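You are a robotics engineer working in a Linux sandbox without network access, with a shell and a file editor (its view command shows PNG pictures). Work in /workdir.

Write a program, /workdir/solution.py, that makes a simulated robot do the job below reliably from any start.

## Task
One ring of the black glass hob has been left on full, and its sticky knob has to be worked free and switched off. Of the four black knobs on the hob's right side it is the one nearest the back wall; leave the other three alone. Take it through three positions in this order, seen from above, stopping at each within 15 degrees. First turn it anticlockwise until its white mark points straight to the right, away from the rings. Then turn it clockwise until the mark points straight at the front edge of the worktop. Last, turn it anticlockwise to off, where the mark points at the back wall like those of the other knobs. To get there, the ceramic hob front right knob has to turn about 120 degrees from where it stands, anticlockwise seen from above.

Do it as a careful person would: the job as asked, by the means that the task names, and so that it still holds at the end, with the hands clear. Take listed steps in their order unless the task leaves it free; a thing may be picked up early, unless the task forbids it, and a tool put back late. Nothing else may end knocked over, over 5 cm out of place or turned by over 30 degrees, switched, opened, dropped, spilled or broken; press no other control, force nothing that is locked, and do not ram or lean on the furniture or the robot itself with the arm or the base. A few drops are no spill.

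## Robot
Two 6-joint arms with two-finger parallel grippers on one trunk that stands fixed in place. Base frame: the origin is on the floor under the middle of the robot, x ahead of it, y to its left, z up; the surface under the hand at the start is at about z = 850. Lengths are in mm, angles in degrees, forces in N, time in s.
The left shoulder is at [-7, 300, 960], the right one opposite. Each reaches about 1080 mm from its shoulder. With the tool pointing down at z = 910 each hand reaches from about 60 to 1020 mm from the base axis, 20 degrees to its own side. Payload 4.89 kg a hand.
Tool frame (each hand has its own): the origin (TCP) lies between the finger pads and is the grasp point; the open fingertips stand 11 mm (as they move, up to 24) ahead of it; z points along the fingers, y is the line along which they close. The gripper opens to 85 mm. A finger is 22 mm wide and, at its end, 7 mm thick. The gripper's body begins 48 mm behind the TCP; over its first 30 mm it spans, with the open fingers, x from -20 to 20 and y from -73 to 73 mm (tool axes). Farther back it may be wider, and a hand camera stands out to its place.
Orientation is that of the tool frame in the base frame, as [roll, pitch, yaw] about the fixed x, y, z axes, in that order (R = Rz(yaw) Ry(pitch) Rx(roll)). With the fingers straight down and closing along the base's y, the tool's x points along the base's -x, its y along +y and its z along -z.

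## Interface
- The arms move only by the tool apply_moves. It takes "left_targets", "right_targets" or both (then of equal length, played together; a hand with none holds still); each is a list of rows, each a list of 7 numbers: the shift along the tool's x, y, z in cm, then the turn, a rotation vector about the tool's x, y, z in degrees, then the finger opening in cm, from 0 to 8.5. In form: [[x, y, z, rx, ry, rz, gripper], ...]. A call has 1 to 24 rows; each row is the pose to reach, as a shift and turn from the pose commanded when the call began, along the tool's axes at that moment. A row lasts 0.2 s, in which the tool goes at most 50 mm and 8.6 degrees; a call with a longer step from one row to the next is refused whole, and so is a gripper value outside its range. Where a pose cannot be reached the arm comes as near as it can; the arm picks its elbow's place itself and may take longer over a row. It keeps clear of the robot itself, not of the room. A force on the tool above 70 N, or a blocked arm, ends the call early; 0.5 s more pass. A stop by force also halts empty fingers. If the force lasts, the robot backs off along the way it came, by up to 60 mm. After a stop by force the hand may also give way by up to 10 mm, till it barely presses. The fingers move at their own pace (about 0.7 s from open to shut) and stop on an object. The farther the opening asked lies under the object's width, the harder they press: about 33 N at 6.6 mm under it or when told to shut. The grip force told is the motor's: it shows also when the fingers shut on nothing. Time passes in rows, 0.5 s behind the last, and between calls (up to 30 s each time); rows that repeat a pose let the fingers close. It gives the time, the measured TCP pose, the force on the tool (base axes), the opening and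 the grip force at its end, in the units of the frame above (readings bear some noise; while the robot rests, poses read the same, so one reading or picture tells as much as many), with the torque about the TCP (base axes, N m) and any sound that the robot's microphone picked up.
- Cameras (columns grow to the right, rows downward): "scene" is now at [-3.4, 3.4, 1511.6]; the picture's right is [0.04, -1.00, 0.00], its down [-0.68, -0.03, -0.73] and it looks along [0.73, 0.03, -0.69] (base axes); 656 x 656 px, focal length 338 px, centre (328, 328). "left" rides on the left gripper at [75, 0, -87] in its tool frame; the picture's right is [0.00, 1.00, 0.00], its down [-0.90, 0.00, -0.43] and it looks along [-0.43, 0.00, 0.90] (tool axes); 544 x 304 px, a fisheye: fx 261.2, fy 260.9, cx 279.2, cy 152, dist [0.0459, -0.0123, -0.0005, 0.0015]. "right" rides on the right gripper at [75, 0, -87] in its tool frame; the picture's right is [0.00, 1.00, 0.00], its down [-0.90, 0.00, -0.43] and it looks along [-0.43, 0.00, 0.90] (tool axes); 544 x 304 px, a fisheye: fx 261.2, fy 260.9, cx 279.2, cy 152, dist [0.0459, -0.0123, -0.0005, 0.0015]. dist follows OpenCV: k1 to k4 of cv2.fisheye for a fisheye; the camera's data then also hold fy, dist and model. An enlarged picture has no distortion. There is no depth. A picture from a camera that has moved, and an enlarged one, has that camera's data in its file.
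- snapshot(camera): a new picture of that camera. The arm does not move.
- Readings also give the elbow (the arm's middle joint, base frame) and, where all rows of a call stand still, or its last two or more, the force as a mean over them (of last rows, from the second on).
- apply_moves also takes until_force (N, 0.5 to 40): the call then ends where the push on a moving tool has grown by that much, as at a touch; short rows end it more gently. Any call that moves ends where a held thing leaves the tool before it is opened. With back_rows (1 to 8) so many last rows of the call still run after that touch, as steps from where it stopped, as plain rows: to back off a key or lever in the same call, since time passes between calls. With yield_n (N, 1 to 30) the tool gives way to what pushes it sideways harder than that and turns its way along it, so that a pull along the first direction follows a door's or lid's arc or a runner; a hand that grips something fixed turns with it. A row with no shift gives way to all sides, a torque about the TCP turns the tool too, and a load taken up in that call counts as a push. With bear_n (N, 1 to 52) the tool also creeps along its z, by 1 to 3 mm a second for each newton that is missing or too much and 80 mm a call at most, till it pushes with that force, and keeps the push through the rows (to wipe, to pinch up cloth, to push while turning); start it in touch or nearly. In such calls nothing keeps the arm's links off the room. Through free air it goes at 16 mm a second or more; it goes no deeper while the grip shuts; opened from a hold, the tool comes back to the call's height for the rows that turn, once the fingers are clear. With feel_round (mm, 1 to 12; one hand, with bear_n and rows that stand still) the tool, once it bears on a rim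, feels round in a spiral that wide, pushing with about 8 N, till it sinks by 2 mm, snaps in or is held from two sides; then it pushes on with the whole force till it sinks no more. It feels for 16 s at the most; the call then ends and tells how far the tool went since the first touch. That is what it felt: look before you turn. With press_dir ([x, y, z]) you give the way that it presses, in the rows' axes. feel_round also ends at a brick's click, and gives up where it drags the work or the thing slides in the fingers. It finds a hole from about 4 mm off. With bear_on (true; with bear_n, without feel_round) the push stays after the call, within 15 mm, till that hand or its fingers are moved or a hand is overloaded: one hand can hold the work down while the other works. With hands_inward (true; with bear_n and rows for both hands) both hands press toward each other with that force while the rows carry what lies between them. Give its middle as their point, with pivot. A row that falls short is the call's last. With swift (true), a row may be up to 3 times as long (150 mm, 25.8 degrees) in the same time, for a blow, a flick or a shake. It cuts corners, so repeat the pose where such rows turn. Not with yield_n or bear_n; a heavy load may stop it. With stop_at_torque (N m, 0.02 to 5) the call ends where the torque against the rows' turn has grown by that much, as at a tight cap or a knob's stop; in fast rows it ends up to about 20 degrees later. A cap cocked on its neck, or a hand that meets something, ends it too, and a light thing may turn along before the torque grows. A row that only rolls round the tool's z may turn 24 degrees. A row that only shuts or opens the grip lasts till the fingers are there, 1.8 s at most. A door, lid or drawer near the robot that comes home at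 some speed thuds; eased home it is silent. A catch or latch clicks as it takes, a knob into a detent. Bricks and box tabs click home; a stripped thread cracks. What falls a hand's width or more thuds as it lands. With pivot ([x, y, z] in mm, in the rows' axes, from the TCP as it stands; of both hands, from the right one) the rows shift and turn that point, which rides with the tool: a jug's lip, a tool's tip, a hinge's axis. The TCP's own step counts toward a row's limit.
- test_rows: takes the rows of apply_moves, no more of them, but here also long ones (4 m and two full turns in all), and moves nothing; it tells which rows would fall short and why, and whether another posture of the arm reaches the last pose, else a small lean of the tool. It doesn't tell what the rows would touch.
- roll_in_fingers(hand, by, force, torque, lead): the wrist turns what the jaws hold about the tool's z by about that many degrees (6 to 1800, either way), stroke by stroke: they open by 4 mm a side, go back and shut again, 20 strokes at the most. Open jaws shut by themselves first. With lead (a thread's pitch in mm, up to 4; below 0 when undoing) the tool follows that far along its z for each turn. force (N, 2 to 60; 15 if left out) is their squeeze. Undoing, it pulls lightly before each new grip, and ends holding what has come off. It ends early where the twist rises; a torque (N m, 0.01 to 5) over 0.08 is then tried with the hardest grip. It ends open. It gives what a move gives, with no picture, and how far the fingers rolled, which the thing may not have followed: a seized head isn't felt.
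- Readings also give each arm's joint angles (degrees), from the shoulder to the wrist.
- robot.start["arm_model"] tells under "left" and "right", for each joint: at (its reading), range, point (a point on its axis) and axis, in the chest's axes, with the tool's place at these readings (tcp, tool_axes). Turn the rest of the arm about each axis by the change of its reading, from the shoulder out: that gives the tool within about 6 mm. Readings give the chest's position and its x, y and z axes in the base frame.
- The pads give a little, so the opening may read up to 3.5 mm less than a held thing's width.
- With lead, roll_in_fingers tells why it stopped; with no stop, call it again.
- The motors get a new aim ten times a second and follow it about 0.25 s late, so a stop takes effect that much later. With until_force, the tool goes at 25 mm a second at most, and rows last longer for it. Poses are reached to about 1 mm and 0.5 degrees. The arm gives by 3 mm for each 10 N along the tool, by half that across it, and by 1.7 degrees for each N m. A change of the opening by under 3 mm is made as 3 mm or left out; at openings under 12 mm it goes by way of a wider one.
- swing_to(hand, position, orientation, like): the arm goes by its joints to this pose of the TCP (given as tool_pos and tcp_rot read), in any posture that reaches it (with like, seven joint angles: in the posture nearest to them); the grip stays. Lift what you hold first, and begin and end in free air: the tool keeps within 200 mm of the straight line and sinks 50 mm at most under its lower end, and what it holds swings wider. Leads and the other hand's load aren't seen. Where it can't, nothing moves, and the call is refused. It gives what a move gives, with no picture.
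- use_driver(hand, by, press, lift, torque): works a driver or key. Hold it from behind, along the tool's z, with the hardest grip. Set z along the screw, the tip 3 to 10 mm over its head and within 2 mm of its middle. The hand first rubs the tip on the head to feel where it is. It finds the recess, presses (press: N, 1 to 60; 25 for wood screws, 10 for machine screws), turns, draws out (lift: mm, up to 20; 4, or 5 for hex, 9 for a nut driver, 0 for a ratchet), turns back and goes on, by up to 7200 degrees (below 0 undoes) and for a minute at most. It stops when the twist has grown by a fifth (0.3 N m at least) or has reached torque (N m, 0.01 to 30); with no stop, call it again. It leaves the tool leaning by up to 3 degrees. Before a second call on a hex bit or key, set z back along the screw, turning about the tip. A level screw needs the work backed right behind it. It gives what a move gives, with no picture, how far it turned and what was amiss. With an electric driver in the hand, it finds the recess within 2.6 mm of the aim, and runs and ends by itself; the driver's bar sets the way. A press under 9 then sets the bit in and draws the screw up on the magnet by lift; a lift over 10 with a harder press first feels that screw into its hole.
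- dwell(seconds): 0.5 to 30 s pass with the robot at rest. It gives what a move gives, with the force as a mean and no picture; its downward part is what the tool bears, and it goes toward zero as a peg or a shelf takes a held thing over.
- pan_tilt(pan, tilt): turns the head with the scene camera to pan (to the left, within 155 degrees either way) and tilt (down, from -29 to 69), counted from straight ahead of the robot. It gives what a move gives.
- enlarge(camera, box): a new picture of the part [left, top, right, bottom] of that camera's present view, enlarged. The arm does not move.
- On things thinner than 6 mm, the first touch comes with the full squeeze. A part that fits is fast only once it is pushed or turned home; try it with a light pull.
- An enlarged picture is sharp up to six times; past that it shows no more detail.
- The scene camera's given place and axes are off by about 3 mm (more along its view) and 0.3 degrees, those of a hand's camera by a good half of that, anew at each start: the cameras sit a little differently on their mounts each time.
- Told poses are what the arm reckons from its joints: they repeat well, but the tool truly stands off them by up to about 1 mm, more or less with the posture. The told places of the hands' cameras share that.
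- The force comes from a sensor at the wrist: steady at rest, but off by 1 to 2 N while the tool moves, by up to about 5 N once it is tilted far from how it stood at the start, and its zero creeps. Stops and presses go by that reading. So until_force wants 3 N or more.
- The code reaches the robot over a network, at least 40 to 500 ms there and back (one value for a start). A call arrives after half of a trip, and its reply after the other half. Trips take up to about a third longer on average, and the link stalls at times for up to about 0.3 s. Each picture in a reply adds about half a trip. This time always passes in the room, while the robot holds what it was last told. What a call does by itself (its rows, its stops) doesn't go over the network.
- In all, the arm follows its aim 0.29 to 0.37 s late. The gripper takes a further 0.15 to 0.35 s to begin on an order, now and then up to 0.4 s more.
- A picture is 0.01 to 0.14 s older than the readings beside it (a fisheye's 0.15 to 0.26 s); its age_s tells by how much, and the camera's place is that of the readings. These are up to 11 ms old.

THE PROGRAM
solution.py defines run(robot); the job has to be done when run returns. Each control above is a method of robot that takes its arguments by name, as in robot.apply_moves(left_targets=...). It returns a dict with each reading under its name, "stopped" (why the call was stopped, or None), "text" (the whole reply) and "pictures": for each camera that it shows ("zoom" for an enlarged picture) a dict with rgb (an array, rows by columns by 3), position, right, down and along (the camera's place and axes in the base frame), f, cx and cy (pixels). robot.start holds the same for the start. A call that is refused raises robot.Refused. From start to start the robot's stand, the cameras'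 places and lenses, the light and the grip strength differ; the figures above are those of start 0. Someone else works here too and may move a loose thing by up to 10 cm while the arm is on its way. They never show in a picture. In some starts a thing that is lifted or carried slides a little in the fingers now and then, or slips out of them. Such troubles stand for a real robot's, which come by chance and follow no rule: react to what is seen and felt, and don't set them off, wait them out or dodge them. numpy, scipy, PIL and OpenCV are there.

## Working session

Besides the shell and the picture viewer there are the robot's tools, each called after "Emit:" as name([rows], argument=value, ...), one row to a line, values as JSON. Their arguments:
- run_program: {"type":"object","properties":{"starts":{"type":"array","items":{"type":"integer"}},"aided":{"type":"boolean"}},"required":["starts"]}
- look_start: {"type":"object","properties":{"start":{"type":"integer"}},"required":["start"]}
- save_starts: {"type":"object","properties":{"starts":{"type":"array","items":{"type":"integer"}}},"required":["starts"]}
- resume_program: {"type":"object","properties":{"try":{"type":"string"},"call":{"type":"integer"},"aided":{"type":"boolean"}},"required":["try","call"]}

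Start 0 reads:
clock: 0.0
left_tool_pos: [473.3, 35.7, 1121.4]
left_tcp_rot: [-180.0, 0.0, -179.9]
left_force: [0.0, 0.0, 0.0]
left_wrist_torque: [0.0, 0.0, 0.0]
left_width: 85.2
left_grasp_force: 0.0
left_joint angles: [29.2, 7.6, 0.0, 85.0, 92.6, 90.0, 29.2]
left_elbow: [105.9, 386.0, 1381.1]
right_tool_pos: [476.0, -296.7, 1166.5]
right_tcp_rot: [-180.0, 0.0, 179.9]
right_force: [0.0, 0.0, 0.0]
right_wrist_torque: [0.0, 0.0, 0.0]
right_width: 85.2
right_grasp_force: 0.0
right_joint angles: [-1.5, -10.6, 0.0, 96.1, 85.5, 90.0, -1.4]
right_elbow: [-18.2, -410.8, 1377.8]
chest position: [-0.1, -0.0, 960.3]
chest axes: [[1.0, 0.0, 0.0], [0.0, 1.0, 0.0], [0.0, 0.0, 1.0]]
head pan, tilt: [2.4, 43.3]
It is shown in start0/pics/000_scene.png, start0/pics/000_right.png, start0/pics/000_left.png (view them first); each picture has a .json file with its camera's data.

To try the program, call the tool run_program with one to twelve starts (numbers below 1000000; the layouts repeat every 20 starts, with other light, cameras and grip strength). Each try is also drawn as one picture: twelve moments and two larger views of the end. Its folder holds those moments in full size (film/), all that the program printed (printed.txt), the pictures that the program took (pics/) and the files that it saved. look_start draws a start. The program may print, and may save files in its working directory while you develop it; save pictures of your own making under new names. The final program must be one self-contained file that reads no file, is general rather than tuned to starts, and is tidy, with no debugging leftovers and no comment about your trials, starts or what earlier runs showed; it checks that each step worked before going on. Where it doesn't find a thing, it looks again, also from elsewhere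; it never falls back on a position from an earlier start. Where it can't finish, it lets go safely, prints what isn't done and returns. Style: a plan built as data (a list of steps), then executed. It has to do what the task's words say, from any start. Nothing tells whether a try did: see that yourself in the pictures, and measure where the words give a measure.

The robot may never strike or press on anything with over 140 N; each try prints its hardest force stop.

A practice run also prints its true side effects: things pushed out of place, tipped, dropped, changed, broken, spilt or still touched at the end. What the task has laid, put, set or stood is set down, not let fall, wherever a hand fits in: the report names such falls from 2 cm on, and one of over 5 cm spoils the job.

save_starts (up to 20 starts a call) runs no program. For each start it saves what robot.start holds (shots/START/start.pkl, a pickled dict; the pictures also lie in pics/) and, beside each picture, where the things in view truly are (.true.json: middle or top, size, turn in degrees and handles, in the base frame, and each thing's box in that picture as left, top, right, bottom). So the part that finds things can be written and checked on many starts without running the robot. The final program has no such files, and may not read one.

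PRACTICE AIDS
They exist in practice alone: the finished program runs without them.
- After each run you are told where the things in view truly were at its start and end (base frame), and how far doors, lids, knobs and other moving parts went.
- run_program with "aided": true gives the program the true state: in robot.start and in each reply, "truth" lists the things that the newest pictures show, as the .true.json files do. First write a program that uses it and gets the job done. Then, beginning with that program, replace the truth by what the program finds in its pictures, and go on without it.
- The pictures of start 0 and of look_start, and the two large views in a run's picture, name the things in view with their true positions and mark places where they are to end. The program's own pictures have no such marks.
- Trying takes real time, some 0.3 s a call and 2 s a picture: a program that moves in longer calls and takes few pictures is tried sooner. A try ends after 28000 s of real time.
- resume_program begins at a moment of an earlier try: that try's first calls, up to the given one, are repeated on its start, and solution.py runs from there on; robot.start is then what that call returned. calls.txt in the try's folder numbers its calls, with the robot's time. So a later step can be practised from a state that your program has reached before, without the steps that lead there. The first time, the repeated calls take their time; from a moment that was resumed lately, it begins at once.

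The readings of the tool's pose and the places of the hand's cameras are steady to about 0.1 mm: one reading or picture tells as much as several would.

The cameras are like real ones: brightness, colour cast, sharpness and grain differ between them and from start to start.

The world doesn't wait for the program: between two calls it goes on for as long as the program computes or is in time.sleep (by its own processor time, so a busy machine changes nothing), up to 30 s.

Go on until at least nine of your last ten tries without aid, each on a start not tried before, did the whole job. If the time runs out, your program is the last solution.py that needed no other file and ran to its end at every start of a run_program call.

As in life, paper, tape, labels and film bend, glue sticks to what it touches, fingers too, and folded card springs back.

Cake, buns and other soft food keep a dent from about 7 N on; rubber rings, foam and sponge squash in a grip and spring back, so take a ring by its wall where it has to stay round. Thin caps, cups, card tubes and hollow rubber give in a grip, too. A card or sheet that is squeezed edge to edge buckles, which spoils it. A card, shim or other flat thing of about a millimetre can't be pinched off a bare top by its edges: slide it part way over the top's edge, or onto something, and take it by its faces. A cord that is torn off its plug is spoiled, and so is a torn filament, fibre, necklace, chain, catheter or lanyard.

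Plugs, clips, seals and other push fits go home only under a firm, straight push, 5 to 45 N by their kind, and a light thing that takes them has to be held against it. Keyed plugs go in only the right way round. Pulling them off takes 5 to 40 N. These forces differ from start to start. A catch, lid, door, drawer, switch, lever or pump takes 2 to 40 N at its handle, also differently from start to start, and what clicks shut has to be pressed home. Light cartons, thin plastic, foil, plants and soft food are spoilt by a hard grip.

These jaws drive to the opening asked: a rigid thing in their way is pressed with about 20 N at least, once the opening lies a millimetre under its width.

```bash
cd /workdir; ls -laR . | head -50; cat start0/pics/*.json
```

```text
.:
total 16
drwxr-xr-x  4 agent agent 4096 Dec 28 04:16 .
drwxr-xr-x 22 root  root  4096 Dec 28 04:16 ..
drwxr-xr-x  2 agent agent 4096 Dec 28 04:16 pics
drwxr-xr-x  3 agent agent 4096 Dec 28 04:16 start0

./pics:
total 8
drwxr-xr-x 2 agent agent 4096 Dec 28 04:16 .
drwxr-xr-x 4 agent agent 4096 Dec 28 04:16 ..

./start0:
total 12
drwxr-xr-x 3 agent agent 4096 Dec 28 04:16 .
drwxr-xr-x 4 agent agent 4096 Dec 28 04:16 ..
drwxr-xr-x 2 agent agent 4096 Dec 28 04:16 pics

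./start0/pics:
total 1104
drwxr-xr-x 2 agent agent   4096 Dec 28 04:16 .
drwxr-xr-x 3 agent agent   4096 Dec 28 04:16 ..
-rw-r--r-- 1 agent agent    266 Jan  1  1970 000_left.json
-rw-r--r-- 1 agent agent 241735 Jan  1  1970 000_left.png
-rw-r--r-- 1 agent agent    269 Jan  1  1970 000_right.json
-rw-r--r-- 1 agent agent 219484 Jan  1  1970 000_right.png
-rw-r--r-- 1 agent agent    193 Jan  1  1970 000_scene.json
-rw-r--r-- 1 agent agent 641938 Jan  1  1970 000_scene.png
{"position": [398.0, 35.7, 1208.5], "right": [-0.0008, 1.0, 0.0015], "down": [0.9031, 0.0, 0.4294], "along": [0.4294, 0.0018, -0.9031], "f": 261.2, "cx": 279.2, "cy": 152.0, "fy": 260.9, "dist": [0.0459, -0.0123, -0.0005, 0.0015], "model": "fisheye", "age_s": 0.194}{"position": [401.5, -296.2, 1254.2], "right": [0.0019, 1.0, 0.0015], "down": [0.903, -0.0024, 0.4296], "along": [0.4296, 0.0006, -0.903], "f": 261.2, "cx": 279.2, "cy": 152.0, "fy": 260.9, "dist": [0.0459, -0.0123, -0.0005, 0.0015], "model": "fisheye", "age_s": 0.162}{"position": [-3.4, 3.4, 1511.6], "right": [0.0417, -0.9991, 0.0], "down": [-0.6848, -0.0286, -0.7282], "along": [0.7275, 0.0304, -0.6854], "f": 337.9, "cx": 328.0, "cy": 328.0, "age_s": 0.042}
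```

View /workdir/start0/pics/000_scene.png

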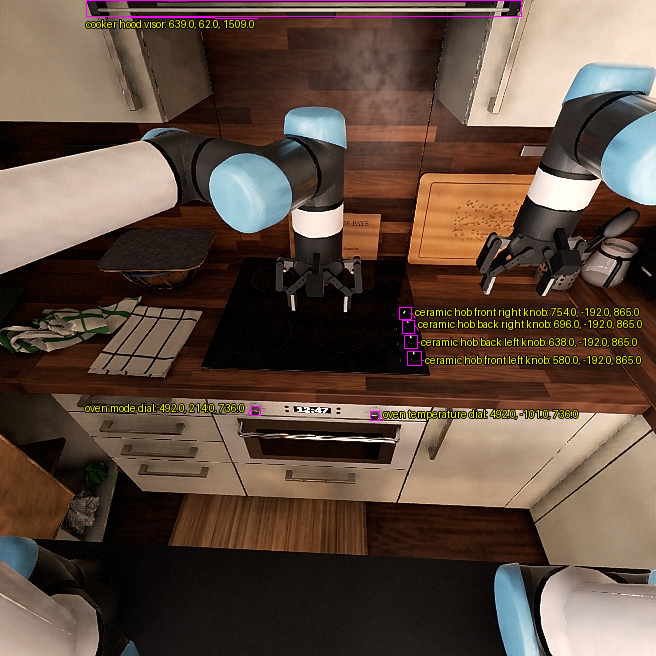

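View /workdir/start0/pics/000_right.png

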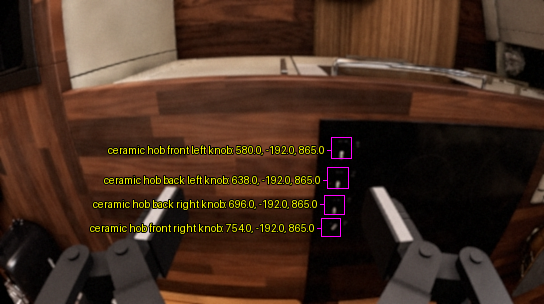

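View /workdir/start0/pics/000_left.png

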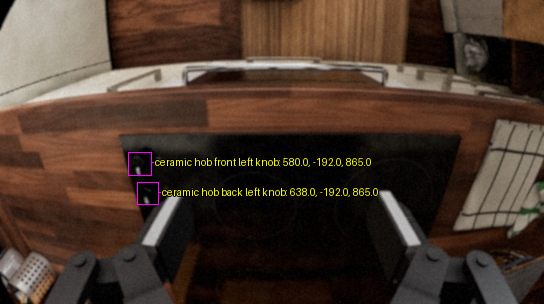

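Emit:
save_starts(starts=[0,1,2,3,4,5,6,7,8,9,10,11,12,13,14,15,16,17,18,19])

```text
shots/0: start.pkl, pics/000_scene.true.json, pics/000_right.true.json, pics/000_left.true.json
shots/1: start.pkl, pics/000_scene.true.json, pics/000_right.true.json, pics/000_left.true.json
shots/2: start.pkl, pics/000_scene.true.json, pics/000_right.true.json, pics/000_left.true.json
shots/3: start.pkl, pics/000_scene.true.json, pics/000_right.true.json, pics/000_left.true.json
shots/4: start.pkl, pics/000_scene.true.json, pics/000_right.true.json, pics/000_left.true.json
shots/5: start.pkl, pics/000_scene.true.json, pics/000_right.true.json, pics/000_left.true.json
shots/6: start.pkl, pics/000_scene.true.json, pics/000_right.true.json, pics/000_left.true.json
shots/7: start.pkl, pics/000_scene.true.json, pics/000_right.true.json, pics/000_left.true.json
shots/8: start.pkl, pics/000_scene.true.json, pics/000_right.true.json, pics/000_left.true.json
shots/9: start.pkl, pics/000_scene.true.json, pics/000_right.true.json, pics/000_left.true.json
shots/10: start.pkl, pics/000_scene.true.json, pics/000_right.true.json, pics/000_left.true.json
shots/11: start.pkl, pics/000_scene.true.json, pics/000_right.true.json, pics/000_left.true.json
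shots/12: start.pkl, pics/000_scene.true.json, pics/000_right.true.json, pics/000_left.true.json
shots/13: start.pkl, pics/000_scene.true.json, pics/000_right.true.json, pics/000_left.true.json
shots/14: start.pkl, pics/000_scene.true.json, pics/000_right.true.json, pics/000_left.true.json
shots/15: start.pkl, pics/000_scene.true.json, pics/000_right.true.json, pics/000_left.true.json
shots/16: start.pkl, pics/000_scene.true.json, pics/000_right.true.json, pics/000_left.true.json
shots/17: start.pkl, pics/000_scene.true.json, pics/000_right.true.json, pics/000_left.true.json
shots/18: start.pkl, pics/000_scene.true.json, pics/000_right.true.json, pics/000_left.true.json
shots/19: start.pkl, pics/000_scene.true.json, pics/000_right.true.json, pics/000_left.true.json
```

```bash
cd /workdir; ls shots/0 shots/0/pics; cat shots/0/pics/000_scene.true.json; python -c "
import pickle
s=pickle.load(open('shots/0/start.pkl','rb'))
for k,v in s.items():
    if k=='pictures':
        for c,p in v.items(): print(c,{a:(b if a!='rgb' else b.shape) for a,b in p.items()})
    else: print(k,v)
"; nproc; python -V; python -c "import cv2,scipy;print(cv2.__version__,scipy.__version__)"
```

```text
shots/0:
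pics
start.pkl

shots/0/pics:
000_left.json
000_left.png
000_left.true.json
000_right.json
000_right.png
000_right.true.json
000_scene.json
000_scene.png
000_scene.true.json
{"time_s": 0.0, "things": [{"name": "ceramic hob front right knob", "centre": [754.0, -192.0, 865.0], "handles": [[754.0, -192.0, 867.0]], "moves": "turns", "axis": [0.0, 0.0, -1.0], "pivot": [754.0, -192.0, 855.0], "now": 210.0, "shut_open": [0.0, 210.0], "box": [399, 307, 411, 319]}, {"name": "ceramic hob front left knob", "centre": [580.0, -192.0, 865.0], "handles": [[580.0, -192.0, 867.0]], "moves": "turns", "axis": [0.0, 0.0, -1.0], "pivot": [580.0, -192.0, 855.0], "now": 0.0, "shut_open": [0.0, 210.0], "box": [407, 351, 421, 365]}, {"name": "ceramic hob back left knob", "centre": [638.0, -192.0, 865.0], "handles": [[638.0, -192.0, 867.0]], "moves": "turns", "axis": [0.0, 0.0, -1.0], "pivot": [638.0, -192.0, 855.0], "now": 0.0, "shut_open": [0.0, 210.0], "box": [404, 335, 417, 348]}, {"name": "ceramic hob back right knob", "centre": [696.0, -192.0, 865.0], "handles": [[696.0, -192.0, 867.0]], "moves": "turns", "axis": [0.0, 0.0, -1.0], "pivot": [696.0, -192.0, 855.0], "now": 0.0, "shut_open": [0.0, 210.0], "box": [402, 320, 414, 333]}, {"name": "oven temperature dial", "centre": [492.0, -101.0, 736.0], "handles": [[490.0, -101.0, 736.0]], "moves": "turns", "axis": [1.0, 0.0, 0.0], "pivot": [500.0, -101.0, 736.0], "now": 0.0, "shut_open": [0.0, 270.0], "box": [370, 411, 379, 420]}, {"name": "cooker hood visor", "centre": [639.0, 62.0, 1509.0], "handles": [[599.0, 60.0, 1508.0]], "moves": "slides", "axis": [-1.0, 0.0, 0.0], "now": 0.0, "shut_open": [0.0, 90.0], "box": [86, 0, 521, 16]}, {"name": "oven mode dial", "centre": [492.0, 214.0, 736.0], "handles": [[490.0, 214.0, 736.0]], "moves": "turns",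 "axis": [1.0, 0.0, 0.0], "pivot": [500.0, 214.0, 736.0], "now": 0.0, "shut_open": [0.0, 180.0], "box": [251, 406, 260, 415]}]}stopped None
text clock: 0.0
left_tool_pos: [473.3, 35.7, 1121.4]
left_tcp_rot: [-180.0, 0.0, -179.9]
left_force: [0.0, 0.0, 0.0]
left_wrist_torque: [0.0, 0.0, 0.0]
left_width: 85.2
left_grasp_force: 0.0
left_joint angles: [29.2, 7.6, 0.0, 85.0, 92.6, 90.0, 29.2]
left_elbow: [105.9, 386.0, 1381.1]
right_tool_pos: [476.0, -296.7, 1166.5]
right_tcp_rot: [-180.0, 0.0, 179.9]
right_force: [0.0, 0.0, 0.0]
right_wrist_torque: [0.0, 0.0, 0.0]
right_width: 85.2
right_grasp_force: 0.0
right_joint angles: [-1.5, -10.6, 0.0, 96.1, 85.5, 90.0, -1.4]
right_elbow: [-18.2, -410.8, 1377.8]
chest position: [-0.1, -0.0, 960.3]
chest axes: [[1.0, 0.0, 0.0], [0.0, 1.0, 0.0], [0.0, 0.0, 1.0]]
head pan, tilt: [2.4, 43.3]
clock 0.0
left_tool_pos [473.3, 35.7, 1121.4]
left_tcp_rot [-180.0, 0.0, -179.9]
left_force [0.0, 0.0, 0.0]
left_wrist_torque [0.0, 0.0, 0.0]
left_width 85.2
left_grasp_force 0.0
left_joint angles [29.2, 7.6, 0.0, 85.0, 92.6, 90.0, 29.2]
left_elbow [105.9, 386.0, 1381.1]
right_tool_pos [476.0, -296.7, 1166.5]
right_tcp_rot [-180.0, 0.0, 179.9]
right_force [0.0, 0.0, 0.0]
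right_wrist_torque [0.0, 0.0, 0.0]
right_width 85.2
right_grasp_force 0.0
right_joint angles [-1.5, -10.6, 0.0, 96.1, 85.5, 90.0, -1.4]
right_elbow [-18.2, -410.8, 1377.8]
chest position [-0.1, -0.0, 960.3]
chest axes [[1.0, 0.0, 0.0], [0.0, 1.0, 0.0], [0.0, 0.0, 1.0]]
head pan, tilt [2.4, 43.3]
scene {'position': array([  -3.4,    3.4, 1511.6]), 'right': array([ 0.0417, -0.9991,  0.    ]), 'down': array([-0.6848, -0.0286, -0.7282]), 'along': array([ 0.7275,  0.0304, -0.6854]), 'f': 337.9, 'cx': 328.0, 'cy': 328.0, 'age_s': 0.042, 'rgb': (656, 656, 3)}
right {'position': array([ 401.5, -296.2, 1254.2]), 'right': array([0.0019, 1.    , 0.0015]), 'down': array([ 0.903 , -0.0024,  0.4296]), 'along': array([ 4.296e-01,  6.000e-04, -9.030e-01]), 'f': 261.2, 'cx': 279.2, 'cy': 152.0, 'fy': 260.9, 'dist': array([ 0.0459, -0.0123, -0.0005,  0.0015]), 'model': 'fisheye', 'age_s': 0.162, 'rgb': (304, 544, 3)}
left {'position': array([ 398. ,   35.7, 1208.5]), 'right': array([-8.0e-04,  1.0e+00,  1.5e-03]), 'down': array([0.9031, 0.    , 0.4294]), 'along': array([ 0.4294,  0.0018, -0.9031]), 'f': 261.2, 'cx': 279.2, 'cy': 152.0, 'fy': 260.9, 'dist': array([ 0.0459, -0.0123, -0.0005,  0.0015]), 'model': 'fisheye', 'age_s': 0.194, 'rgb': (304, 544, 3)}
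arm_model {'left': {'at': [29.19, 7.64, 0.0, 84.99, 92.64, 90.0, 29.24], 'range': [[-170.0, 170.0], [-95.0, 112.0], [0.0, 0.0], [2.0, 164.0], [-66.0, 273.0], [-170.0, 170.0], [-175.0, 175.0]], 'point': [[60.0, 420.0, 0.0], [-7.3, 299.5, 0.0], [-7.3, 299.5, 0.0], [105.9, 386.3, 421.2], [447.8, 195.4, 403.3], [385.8, 84.5, 403.3], [473.2, 35.7, 303.3]], 'axis': [[0.0, 0.0, -1.0], [0.4877, 0.873, 0.0], [0.0, 0.0, 0.0], [0.4877, 0.873, 0.0], [-0.4877, -0.873, 0.0], [0.873, -0.4877, 0.0002], [-0.0002, 0.0001, 1.0]], 'slides': [False, False, False, False, False, False, False], 'tcp': [473.2, 35.7, 161.2], 'tool_axes': [[-1.0, -0.001, -0.0002], [-0.001, 1.0, -0.0001], [0.0002, -0.0001, -1.0]]}, 'right': {'at': [-1.46, -10.59, 0.0, 96.08, 85.5, 90.01, -1.38], 'range': [[-170.0, 170.0], [-95.0, 112.0], [0.0, 0.0], [2.0, 164.0], [-66.0, 273.0], [-170.0, 170.0], [-175.0, 175.0]], 'point': [[60.0, -420.0, 0.0], [63.5, -282.0, 0.0], [63.5, -282.0, 0.0], [-17.9, -411.0, 417.8], [372.8, -421.0, 448.6], [376.0, -294.0, 448.6], [476.0, -296.6, 348.6]], 'axis': [[0.0, 0.0, 1.0], [0.0255, 0.9997, 0.0], [0.0, 0.0, 0.0], [0.0255, 0.9997, 0.0], [-0.0255, -0.9997, 0.0], [-0.9997, 0.0255, -0.0003], [0.0003, -0.0002, -1.0]], 'slides': [False, False, False, False, False, False, False], 'tcp': [476.0, -296.6, 206.6], 'tool_axes': [[-1.0, 0.0013, -0.0003], [0.0013, 1.0, -0.0002], [0.0003, -0.0002, -1.0]]}}
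2
Python 3.13.15
4.12.0 1.16.1
```

```bash
cd /workdir; cat > overview.py <<'E'
import pickle,json,numpy as np
from PIL import Image
ims=[];r=[]
for i in range(20):
    s=pickle.load(open(f'shots/{i}/start.pkl','rb'))
    T={}
    for c in ['scene','right','left']:
        for t in json.load(open(f'shots/{i}/pics/000_{c}.true.json'))['things']: T[t['name']]=t
    print(i,s['left_tool_pos'],s['right_tool_pos'],s['right_tcp_rot'],s['head pan, tilt'],s['chest position'],s['right_joint angles'])
    for n,t in T.items():
        if 'knob' in n or 'visor' in n: print('    ',n,t['centre'],t.get('now'),t.get('shut_open'),t['axis'])
    ims.append(s['pictures']['scene']['rgb']); r.append(s['pictures']['right']['rgb'])
for k in range(0,20,6):
    a=ims[k:k+6]; a+= [np.zeros_like(ims[0])]*(6-len(a))
    Image.fromarray(np.vstack([np.hstack(a[:3]),np.hstack(a[3:])])).save(f'pics/ov{k}.png')
Image.fromarray(np.vstack([np.hstack(r[k:k+4]) for k in range(0,20,4)])).save('pics/ovr.png')
E
python overview.py
```

```text
0 [473.3, 35.7, 1121.4] [476.0, -296.7, 1166.5] [-180.0, 0.0, 179.9] [2.4, 43.3] [-0.1, -0.0, 960.3] [-1.5, -10.6, 0.0, 96.1, 85.5, 90.0, -1.4]
     ceramic hob front right knob [754.0, -192.0, 865.0] 210.0 [0.0, 210.0] [0.0, 0.0, -1.0]
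     ceramic hob front left knob [580.0, -192.0, 865.0] 0.0 [0.0, 210.0] [0.0, 0.0, -1.0]
     ceramic hob back left knob [638.0, -192.0, 865.0] 0.0 [0.0, 210.0] [0.0, 0.0, -1.0]
     ceramic hob back right knob [696.0, -192.0, 865.0] 0.0 [0.0, 210.0] [0.0, 0.0, -1.0]
     cooker hood visor [639.0, 62.0, 1509.0] 0.0 [0.0, 90.0] [-1.0, 0.0, 0.0]
1 [460.0, 114.9, 1184.0] [488.9, -382.5, 1196.6] [-179.8, 0.1, 180.0] [1.1, 43.7] [-0.0, -0.1, 960.1] [-13.0, -10.6, 0.0, 91.7, 81.2, 90.1, -13.1]
     ceramic hob front right knob [804.0, -142.0, 865.0] 210.0 [0.0, 210.0] [0.0, 0.0, -1.0]
     cooker hood visor [689.0, 112.0, 1509.0] 0.0 [0.0, 90.0] [-1.0, 0.0, 0.0]
     ceramic hob front left knob [630.0, -142.0, 865.0] 0.0 [0.0, 210.0] [0.0, 0.0, -1.0]
2 [460.5, 114.9, 1173.7] [560.3, -394.7, 1195.4] [-179.8, 0.1, 180.0] [-8.2, 44.9] [0.3, 0.1, 960.1] [-12.5, -0.8, 0.0, 83.2, 82.5, 90.2, -12.6]
     ceramic hob front right knob [754.0, -142.0, 865.0] 210.0 [0.0, 210.0] [0.0, 0.0, -1.0]
     cooker hood visor [639.0, 112.0, 1509.0] 0.0 [0.0, 90.0] [-1.0, 0.0, 0.0]
     ceramic hob front left knob [580.0, -142.0, 865.0] 0.0 [0.0, 210.0] [0.0, 0.0, -1.0]
     ceramic hob back left knob [638.0, -142.0, 865.0] 0.0 [0.0, 210.0] [0.0, 0.0, -1.0]
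     ceramic hob back right knob [696.0, -142.0, 865.0] 0.0 [0.0, 210.0] [0.0, 0.0, -1.0]
3 [472.6, 42.6, 1157.6] [576.8, -470.7, 1139.0] [180.0, 0.0, -180.0] [-26.2, 32.1] [0.1, 0.0, 959.9] [-20.5, 1.3, 0.0, 89.2, 90.6, 90.0, -20.6]
     ceramic hob front right knob [754.0, -192.0, 865.0] 210.0 [0.0, 210.0] [0.0, 0.0, -1.0]
     cooker hood visor [639.0, 62.0, 1509.0] 0.0 [0.0, 90.0] [-1.0, 0.0, 0.0]
     ceramic hob front left knob [580.0, -192.0, 865.0] 0.0 [0.0, 210.0] [0.0, 0.0, -1.0]
     ceramic hob back left knob [638.0, -192.0, 865.0] 0.0 [0.0, 210.0] [0.0, 0.0, -1.0]
     ceramic hob back right knob [696.0, -192.0, 865.0] 0.0 [0.0, 210.0] [0.0, 0.0, -1.0]
4 [453.7, 137.4, 1198.4] [491.8, -270.5, 1169.8] [-179.9, 0.0, -180.0] [-22.5, 50.9] [-0.0, 0.1, 960.1] [2.1, -7.3, 0.0, 92.9, 85.6, 90.1, 2.1]
     ceramic hob front right knob [804.0, -142.0, 865.0] 210.0 [0.0, 210.0] [0.0, 0.0, -1.0]
     ceramic hob front left knob [630.0, -142.0, 865.0] 0.0 [0.0, 210.0] [0.0, 0.0, -1.0]
     ceramic hob back left knob [688.0, -142.0, 865.0] 0.0 [0.0, 210.0] [0.0, 0.0, -1.0]
     ceramic hob back right knob [746.0, -142.0, 865.0] 0.0 [0.0, 210.0] [0.0, 0.0, -1.0]
5 [383.1, 61.9, 1212.2] [496.3, -336.4, 1131.4] [179.9, 0.0, 179.9] [-0.4, 40.4] [0.1, -0.0, 960.0] [-6.7, -9.2, 0.0, 100.1, 90.8, 90.0, -6.7]
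     ceramic hob front right knob [754.0, -142.0, 865.0] 210.0 [0.0, 210.0] [0.0, 0.0, -1.0]
     ceramic hob front left knob [580.0, -142.0, 865.0] 0.0 [0.0, 210.0] [0.0, 0.0, -1.0]
     ceramic hob back left knob [638.0, -142.0, 865.0] 0.0 [0.0, 210.0] [0.0, 0.0, -1.0]
     ceramic hob back right knob [696.0, -142.0, 865.0] 0.0 [0.0, 210.0] [0.0, 0.0, -1.0]
     cooker hood visor [639.0, 112.0, 1509.0] 0.0 [0.0, 90.0] [-1.0, 0.0, 0.0]
6 [385.5, 47.9, 1218.3] [450.9, -333.1, 1191.6] [-180.0, 0.0, 180.0] [-14.7, 39.1] [-0.1, 0.1, 959.9] [-7.0, -14.9, 0.0, 95.6, 80.7, 90.0, -7.0]
     ceramic hob front right knob [754.0, -192.0, 865.0] 210.0 [0.0, 210.0] [0.0, 0.0, -1.0]
     ceramic hob front left knob [580.0, -192.0, 865.0] 0.0 [0.0, 210.0] [0.0, 0.0, -1.0]
     cooker hood visor [639.0, 62.0, 1509.0] 0.0 [0.0, 90.0] [-1.0, 0.0, 0.0]
     ceramic hob back left knob [638.0, -192.0, 865.0] 0.0 [0.0, 210.0] [0.0, 0.0, -1.0]
     ceramic hob back right knob [696.0, -192.0, 865.0] 0.0 [0.0, 210.0] [0.0, 0.0, -1.0]
7 [457.9, 123.8, 1205.6] [538.4, -338.3, 1146.1] [-179.9, 0.0, 180.0] [-7.8, 39.1] [0.1, 0.1, 959.9] [-6.3, -3.4, 0.0, 92.8, 89.4, 90.1, -6.3]
     ceramic hob front right knob [804.0, -142.0, 865.0] 210.0 [0.0, 210.0] [0.0, 0.0, -1.0]
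     ceramic hob front left knob [630.0, -142.0, 865.0] 0.0 [0.0, 210.0] [0.0, 0.0, -1.0]
     ceramic hob back left knob [688.0, -142.0, 865.0] 0.0 [0.0, 210.0] [0.0, 0.0, -1.0]
     cooker hood visor [689.0, 112.0, 1509.0] 0.0 [0.0, 90.0] [-1.0, 0.0, 0.0]
     ceramic hob back right knob [746.0, -142.0, 865.0] 0.0 [0.0, 210.0] [0.0, 0.0, -1.0]
8 [534.6, 170.9, 1158.5] [548.5, -333.1, 1132.4] [180.0, 0.0, -180.0] [-8.4, 27.7] [-0.1, -0.1, 960.0] [-5.5, -1.9, 0.0, 93.4, 91.5, 90.0, -5.5]
     ceramic hob front right knob [754.0, -142.0, 865.0] 210.0 [0.0, 210.0] [0.0, 0.0, -1.0]
     ceramic hob front left knob [580.0, -142.0, 865.0] 0.0 [0.0, 210.0] [0.0, 0.0, -1.0]
     ceramic hob back left knob [638.0, -142.0, 865.0] 0.0 [0.0, 210.0] [0.0, 0.0, -1.0]
     ceramic hob back right knob [696.0, -142.0, 865.0] 0.0 [0.0, 210.0] [0.0, 0.0, -1.0]
     cooker hood visor [639.0, 112.0, 1509.0] 0.0 [0.0, 90.0] [-1.0, 0.0, 0.0]
9 [469.8, 66.3, 1179.0] [436.1, -352.0, 1211.6] [-180.0, 0.0, -180.0] [-12.1, 46.0] [0.0, 0.1, 960.1] [-10.3, -17.0, 0.0, 94.1, 77.1, 90.0, -10.3]
     ceramic hob front right knob [754.0, -192.0, 865.0] 210.0 [0.0, 210.0] [0.0, 0.0, -1.0]
     cooker hood visor [639.0, 62.0, 1509.0] 0.0 [0.0, 90.0] [-1.0, 0.0, 0.0]
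     ceramic hob front left knob [580.0, -192.0, 865.0] 0.0 [0.0, 210.0] [0.0, 0.0, -1.0]
     ceramic hob back left knob [638.0, -192.0, 865.0] 0.0 [0.0, 210.0] [0.0, 0.0, -1.0]
10 [549.5, 110.2, 1134.2] [564.1, -296.7, 1199.4] [-180.0, 0.1, 179.9] [-16.3, 28.9] [-0.1, 0.0, 960.0] [-1.2, 1.8, 0.0, 79.9, 81.8, 90.0, -1.1]
     ceramic hob front right knob [804.0, -142.0, 865.0] 210.0 [0.0, 210.0] [0.0, 0.0, -1.0]
     ceramic hob front left knob [630.0, -142.0, 865.0] 0.0 [0.0, 210.0] [0.0, 0.0, -1.0]
     ceramic hob back left knob [688.0, -142.0, 865.0] 0.0 [0.0, 210.0] [0.0, 0.0, -1.0]
     cooker hood visor [689.0, 112.0, 1509.0] 0.0 [0.0, 90.0] [-1.0, 0.0, 0.0]
     ceramic hob back right knob [746.0, -142.0, 865.0] 0.0 [0.0, 210.0] [0.0, 0.0, -1.0]
11 [383.4, 59.3, 1212.8] [579.8, -354.9, 1168.6] [180.0, 0.0, -180.0] [3.0, 37.9] [-0.1, -0.2, 959.9] [-7.7, 2.1, 0.0, 84.1, 86.2, 90.0, -7.7]
     ceramic hob front right knob [754.0, -142.0, 865.0] 210.0 [0.0, 210.0] [0.0, 0.0, -1.0]
     ceramic hob front left knob [580.0, -142.0, 865.0] 0.0 [0.0, 210.0] [0.0, 0.0, -1.0]
     ceramic hob back left knob [638.0, -142.0, 865.0] 0.0 [0.0, 210.0] [0.0, 0.0, -1.0]
     ceramic hob back right knob [696.0, -142.0, 865.0] 0.0 [0.0, 210.0] [0.0, 0.0, -1.0]
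     cooker hood visor [639.0, 112.0, 1509.0] 0.0 [0.0, 90.0] [-1.0, 0.0, 0.0]
12 [385.7, 43.4, 1213.8] [600.0, -420.3, 1171.8] [180.0, 0.0, 180.0] [-25.9, 45.0] [0.1, -0.1, 960.1] [-14.4, 4.4, 0.0, 81.3, 85.6, 90.0, -14.4]
     ceramic hob front right knob [754.0, -192.0, 865.0] 210.0 [0.0, 210.0] [0.0, 0.0, -1.0]
     ceramic hob front left knob [580.0, -192.0, 865.0] 0.0 [0.0, 210.0] [0.0, 0.0, -1.0]
     ceramic hob back left knob [638.0, -192.0, 865.0] 0.0 [0.0, 210.0] [0.0, 0.0, -1.0]
     cooker hood visor [639.0, 62.0, 1509.0] 0.0 [0.0, 90.0] [-1.0, 0.0, 0.0]
     ceramic hob back right knob [696.0, -192.0, 865.0] 0.0 [0.0, 210.0] [0.0, 0.0, -1.0]
13 [465.4, 91.1, 1208.1] [447.8, -338.1, 1158.2] [-180.0, 0.0, 179.9] [-13.0, 30.6] [-0.1, 0.1, 960.0] [-7.9, -16.1, 0.0, 101.4, 85.4, 90.0, -7.7]
     ceramic hob front right knob [804.0, -142.0, 865.0] 210.0 [0.0, 210.0] [0.0, 0.0, -1.0]
     cooker hood visor [689.0, 112.0, 1509.0] 0.0 [0.0, 90.0] [-1.0, 0.0, 0.0]
     ceramic hob front left knob [630.0, -142.0, 865.0] 0.0 [0.0, 210.0] [0.0, 0.0, -1.0]
     ceramic hob back left knob [688.0, -142.0, 865.0] 0.0 [0.0, 210.0] [0.0, 0.0, -1.0]
14 [383.5, 58.3, 1215.9] [557.4, -336.1, 1189.4] [179.9, -0.1, -179.9] [-20.3, 42.5] [0.0, -0.1, 960.2] [-5.8, -0.3, 0.0, 83.5, 83.1, 90.0, -5.9]
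     ceramic hob front right knob [754.0, -142.0, 865.0] 210.0 [0.0, 210.0] [0.0, 0.0, -1.0]
     ceramic hob front left knob [580.0, -142.0, 865.0] 0.0 [0.0, 210.0] [0.0, 0.0, -1.0]
     ceramic hob back left knob [638.0, -142.0, 865.0] 0.0 [0.0, 210.0] [0.0, 0.0, -1.0]
     cooker hood visor [639.0, 112.0, 1509.0] 0.0 [0.0, 90.0] [-1.0, 0.0, 0.0]
     ceramic hob back right knob [696.0, -142.0, 865.0] 0.0 [0.0, 210.0] [0.0, 0.0, -1.0]
15 [540.0, 150.4, 1153.1] [621.4, -345.3, 1122.7] [-180.0, 0.0, -180.0] [-5.5, 29.3] [-0.1, -0.1, 959.7] [-6.1, 7.9, 0.0, 84.4, 92.4, 90.0, -6.1]
     ceramic hob front right knob [754.0, -142.0, 865.0] 210.0 [0.0, 210.0] [0.0, 0.0, -1.0]
     ceramic hob back left knob [638.0, -142.0, 865.0] 0.0 [0.0, 210.0] [0.0, 0.0, -1.0]
     ceramic hob front left knob [580.0, -142.0, 865.0] 0.0 [0.0, 210.0] [0.0, 0.0, -1.0]
     ceramic hob back right knob [696.0, -142.0, 865.0] 0.0 [0.0, 210.0] [0.0, 0.0, -1.0]
     cooker hood visor [639.0, 112.0, 1509.0] 0.0 [0.0, 90.0] [-1.0, 0.0, 0.0]
16 [460.1, 115.3, 1172.5] [544.1, -352.0, 1160.4] [180.0, 0.0, -180.0] [-16.9, 48.9] [0.0, 0.1, 960.2] [-7.9, -2.9, 0.0, 90.3, 87.4, 90.0, -7.9]
     ceramic hob front right knob [754.0, -142.0, 865.0] 210.0 [0.0, 210.0] [0.0, 0.0, -1.0]
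     ceramic hob front left knob [580.0, -142.0, 865.0] 0.0 [0.0, 210.0] [0.0, 0.0, -1.0]
     ceramic hob back left knob [638.0, -142.0, 865.0] 0.0 [0.0, 210.0] [0.0, 0.0, -1.0]
     ceramic hob back right knob [696.0, -142.0, 865.0] 0.0 [0.0, 210.0] [0.0, 0.0, -1.0]
17 [466.4, 86.9, 1173.3] [515.1, -320.1, 1210.1] [-180.0, 0.1, 180.0] [-1.5, 28.8] [0.1, 0.0, 960.1] [-4.3, -5.3, 0.0, 85.2, 79.9, 90.0, -4.3]
     ceramic hob front right knob [754.0, -142.0, 865.0] 210.0 [0.0, 210.0] [0.0, 0.0, -1.0]
     cooker hood visor [639.0, 112.0, 1509.0] 0.0 [0.0, 90.0] [-1.0, 0.0, 0.0]
     ceramic hob front left knob [580.0, -142.0, 865.0] 0.0 [0.0, 210.0] [0.0, 0.0, -1.0]
     ceramic hob back left knob [638.0, -142.0, 865.0] 0.0 [0.0, 210.0] [0.0, 0.0, -1.0]
     ceramic hob back right knob [696.0, -142.0, 865.0] 0.0 [0.0, 210.0] [0.0, 0.0, -1.0]
18 [464.4, 96.8, 1201.3] [586.9, -439.7, 1156.6] [-179.9, 0.0, -179.9] [-15.5, 30.5] [0.0, -0.2, 960.1] [-16.8, 2.5, 0.0, 85.5, 88.0, 90.1, -16.9]
     ceramic hob front right knob [754.0, -142.0, 865.0] 210.0 [0.0, 210.0] [0.0, 0.0, -1.0]
     cooker hood visor [639.0, 112.0, 1509.0] 0.0 [0.0, 90.0] [-1.0, 0.0, 0.0]
     ceramic hob front left knob [580.0, -142.0, 865.0] 0.0 [0.0, 210.0] [0.0, 0.0, -1.0]
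     ceramic hob back left knob [638.0, -142.0, 865.0] 0.0 [0.0, 210.0] [0.0, 0.0, -1.0]
     ceramic hob back right knob [696.0, -142.0, 865.0] 0.0 [0.0, 210.0] [0.0, 0.0, -1.0]
19 [548.5, 115.8, 1134.2] [582.3, -421.7, 1140.5] [180.0, 0.0, -180.0] [-27.4, 48.8] [-0.1, -0.0, 959.9] [-15.1, 1.7, 0.0, 88.6, 90.4, 90.0, -15.0]
     ceramic hob front right knob [804.0, -192.0, 865.0] 210.0 [0.0, 210.0] [0.0, 0.0, -1.0]
     ceramic hob front left knob [630.0, -192.0, 865.0] 0.0 [0.0, 210.0] [0.0, 0.0, -1.0]
     ceramic hob back left knob [688.0, -192.0, 865.0] 0.0 [0.0, 210.0] [0.0, 0.0, -1.0]
     ceramic hob back right knob [746.0, -192.0, 865.0] 0.0 [0.0, 210.0] [0.0, 0.0, -1.0]
```

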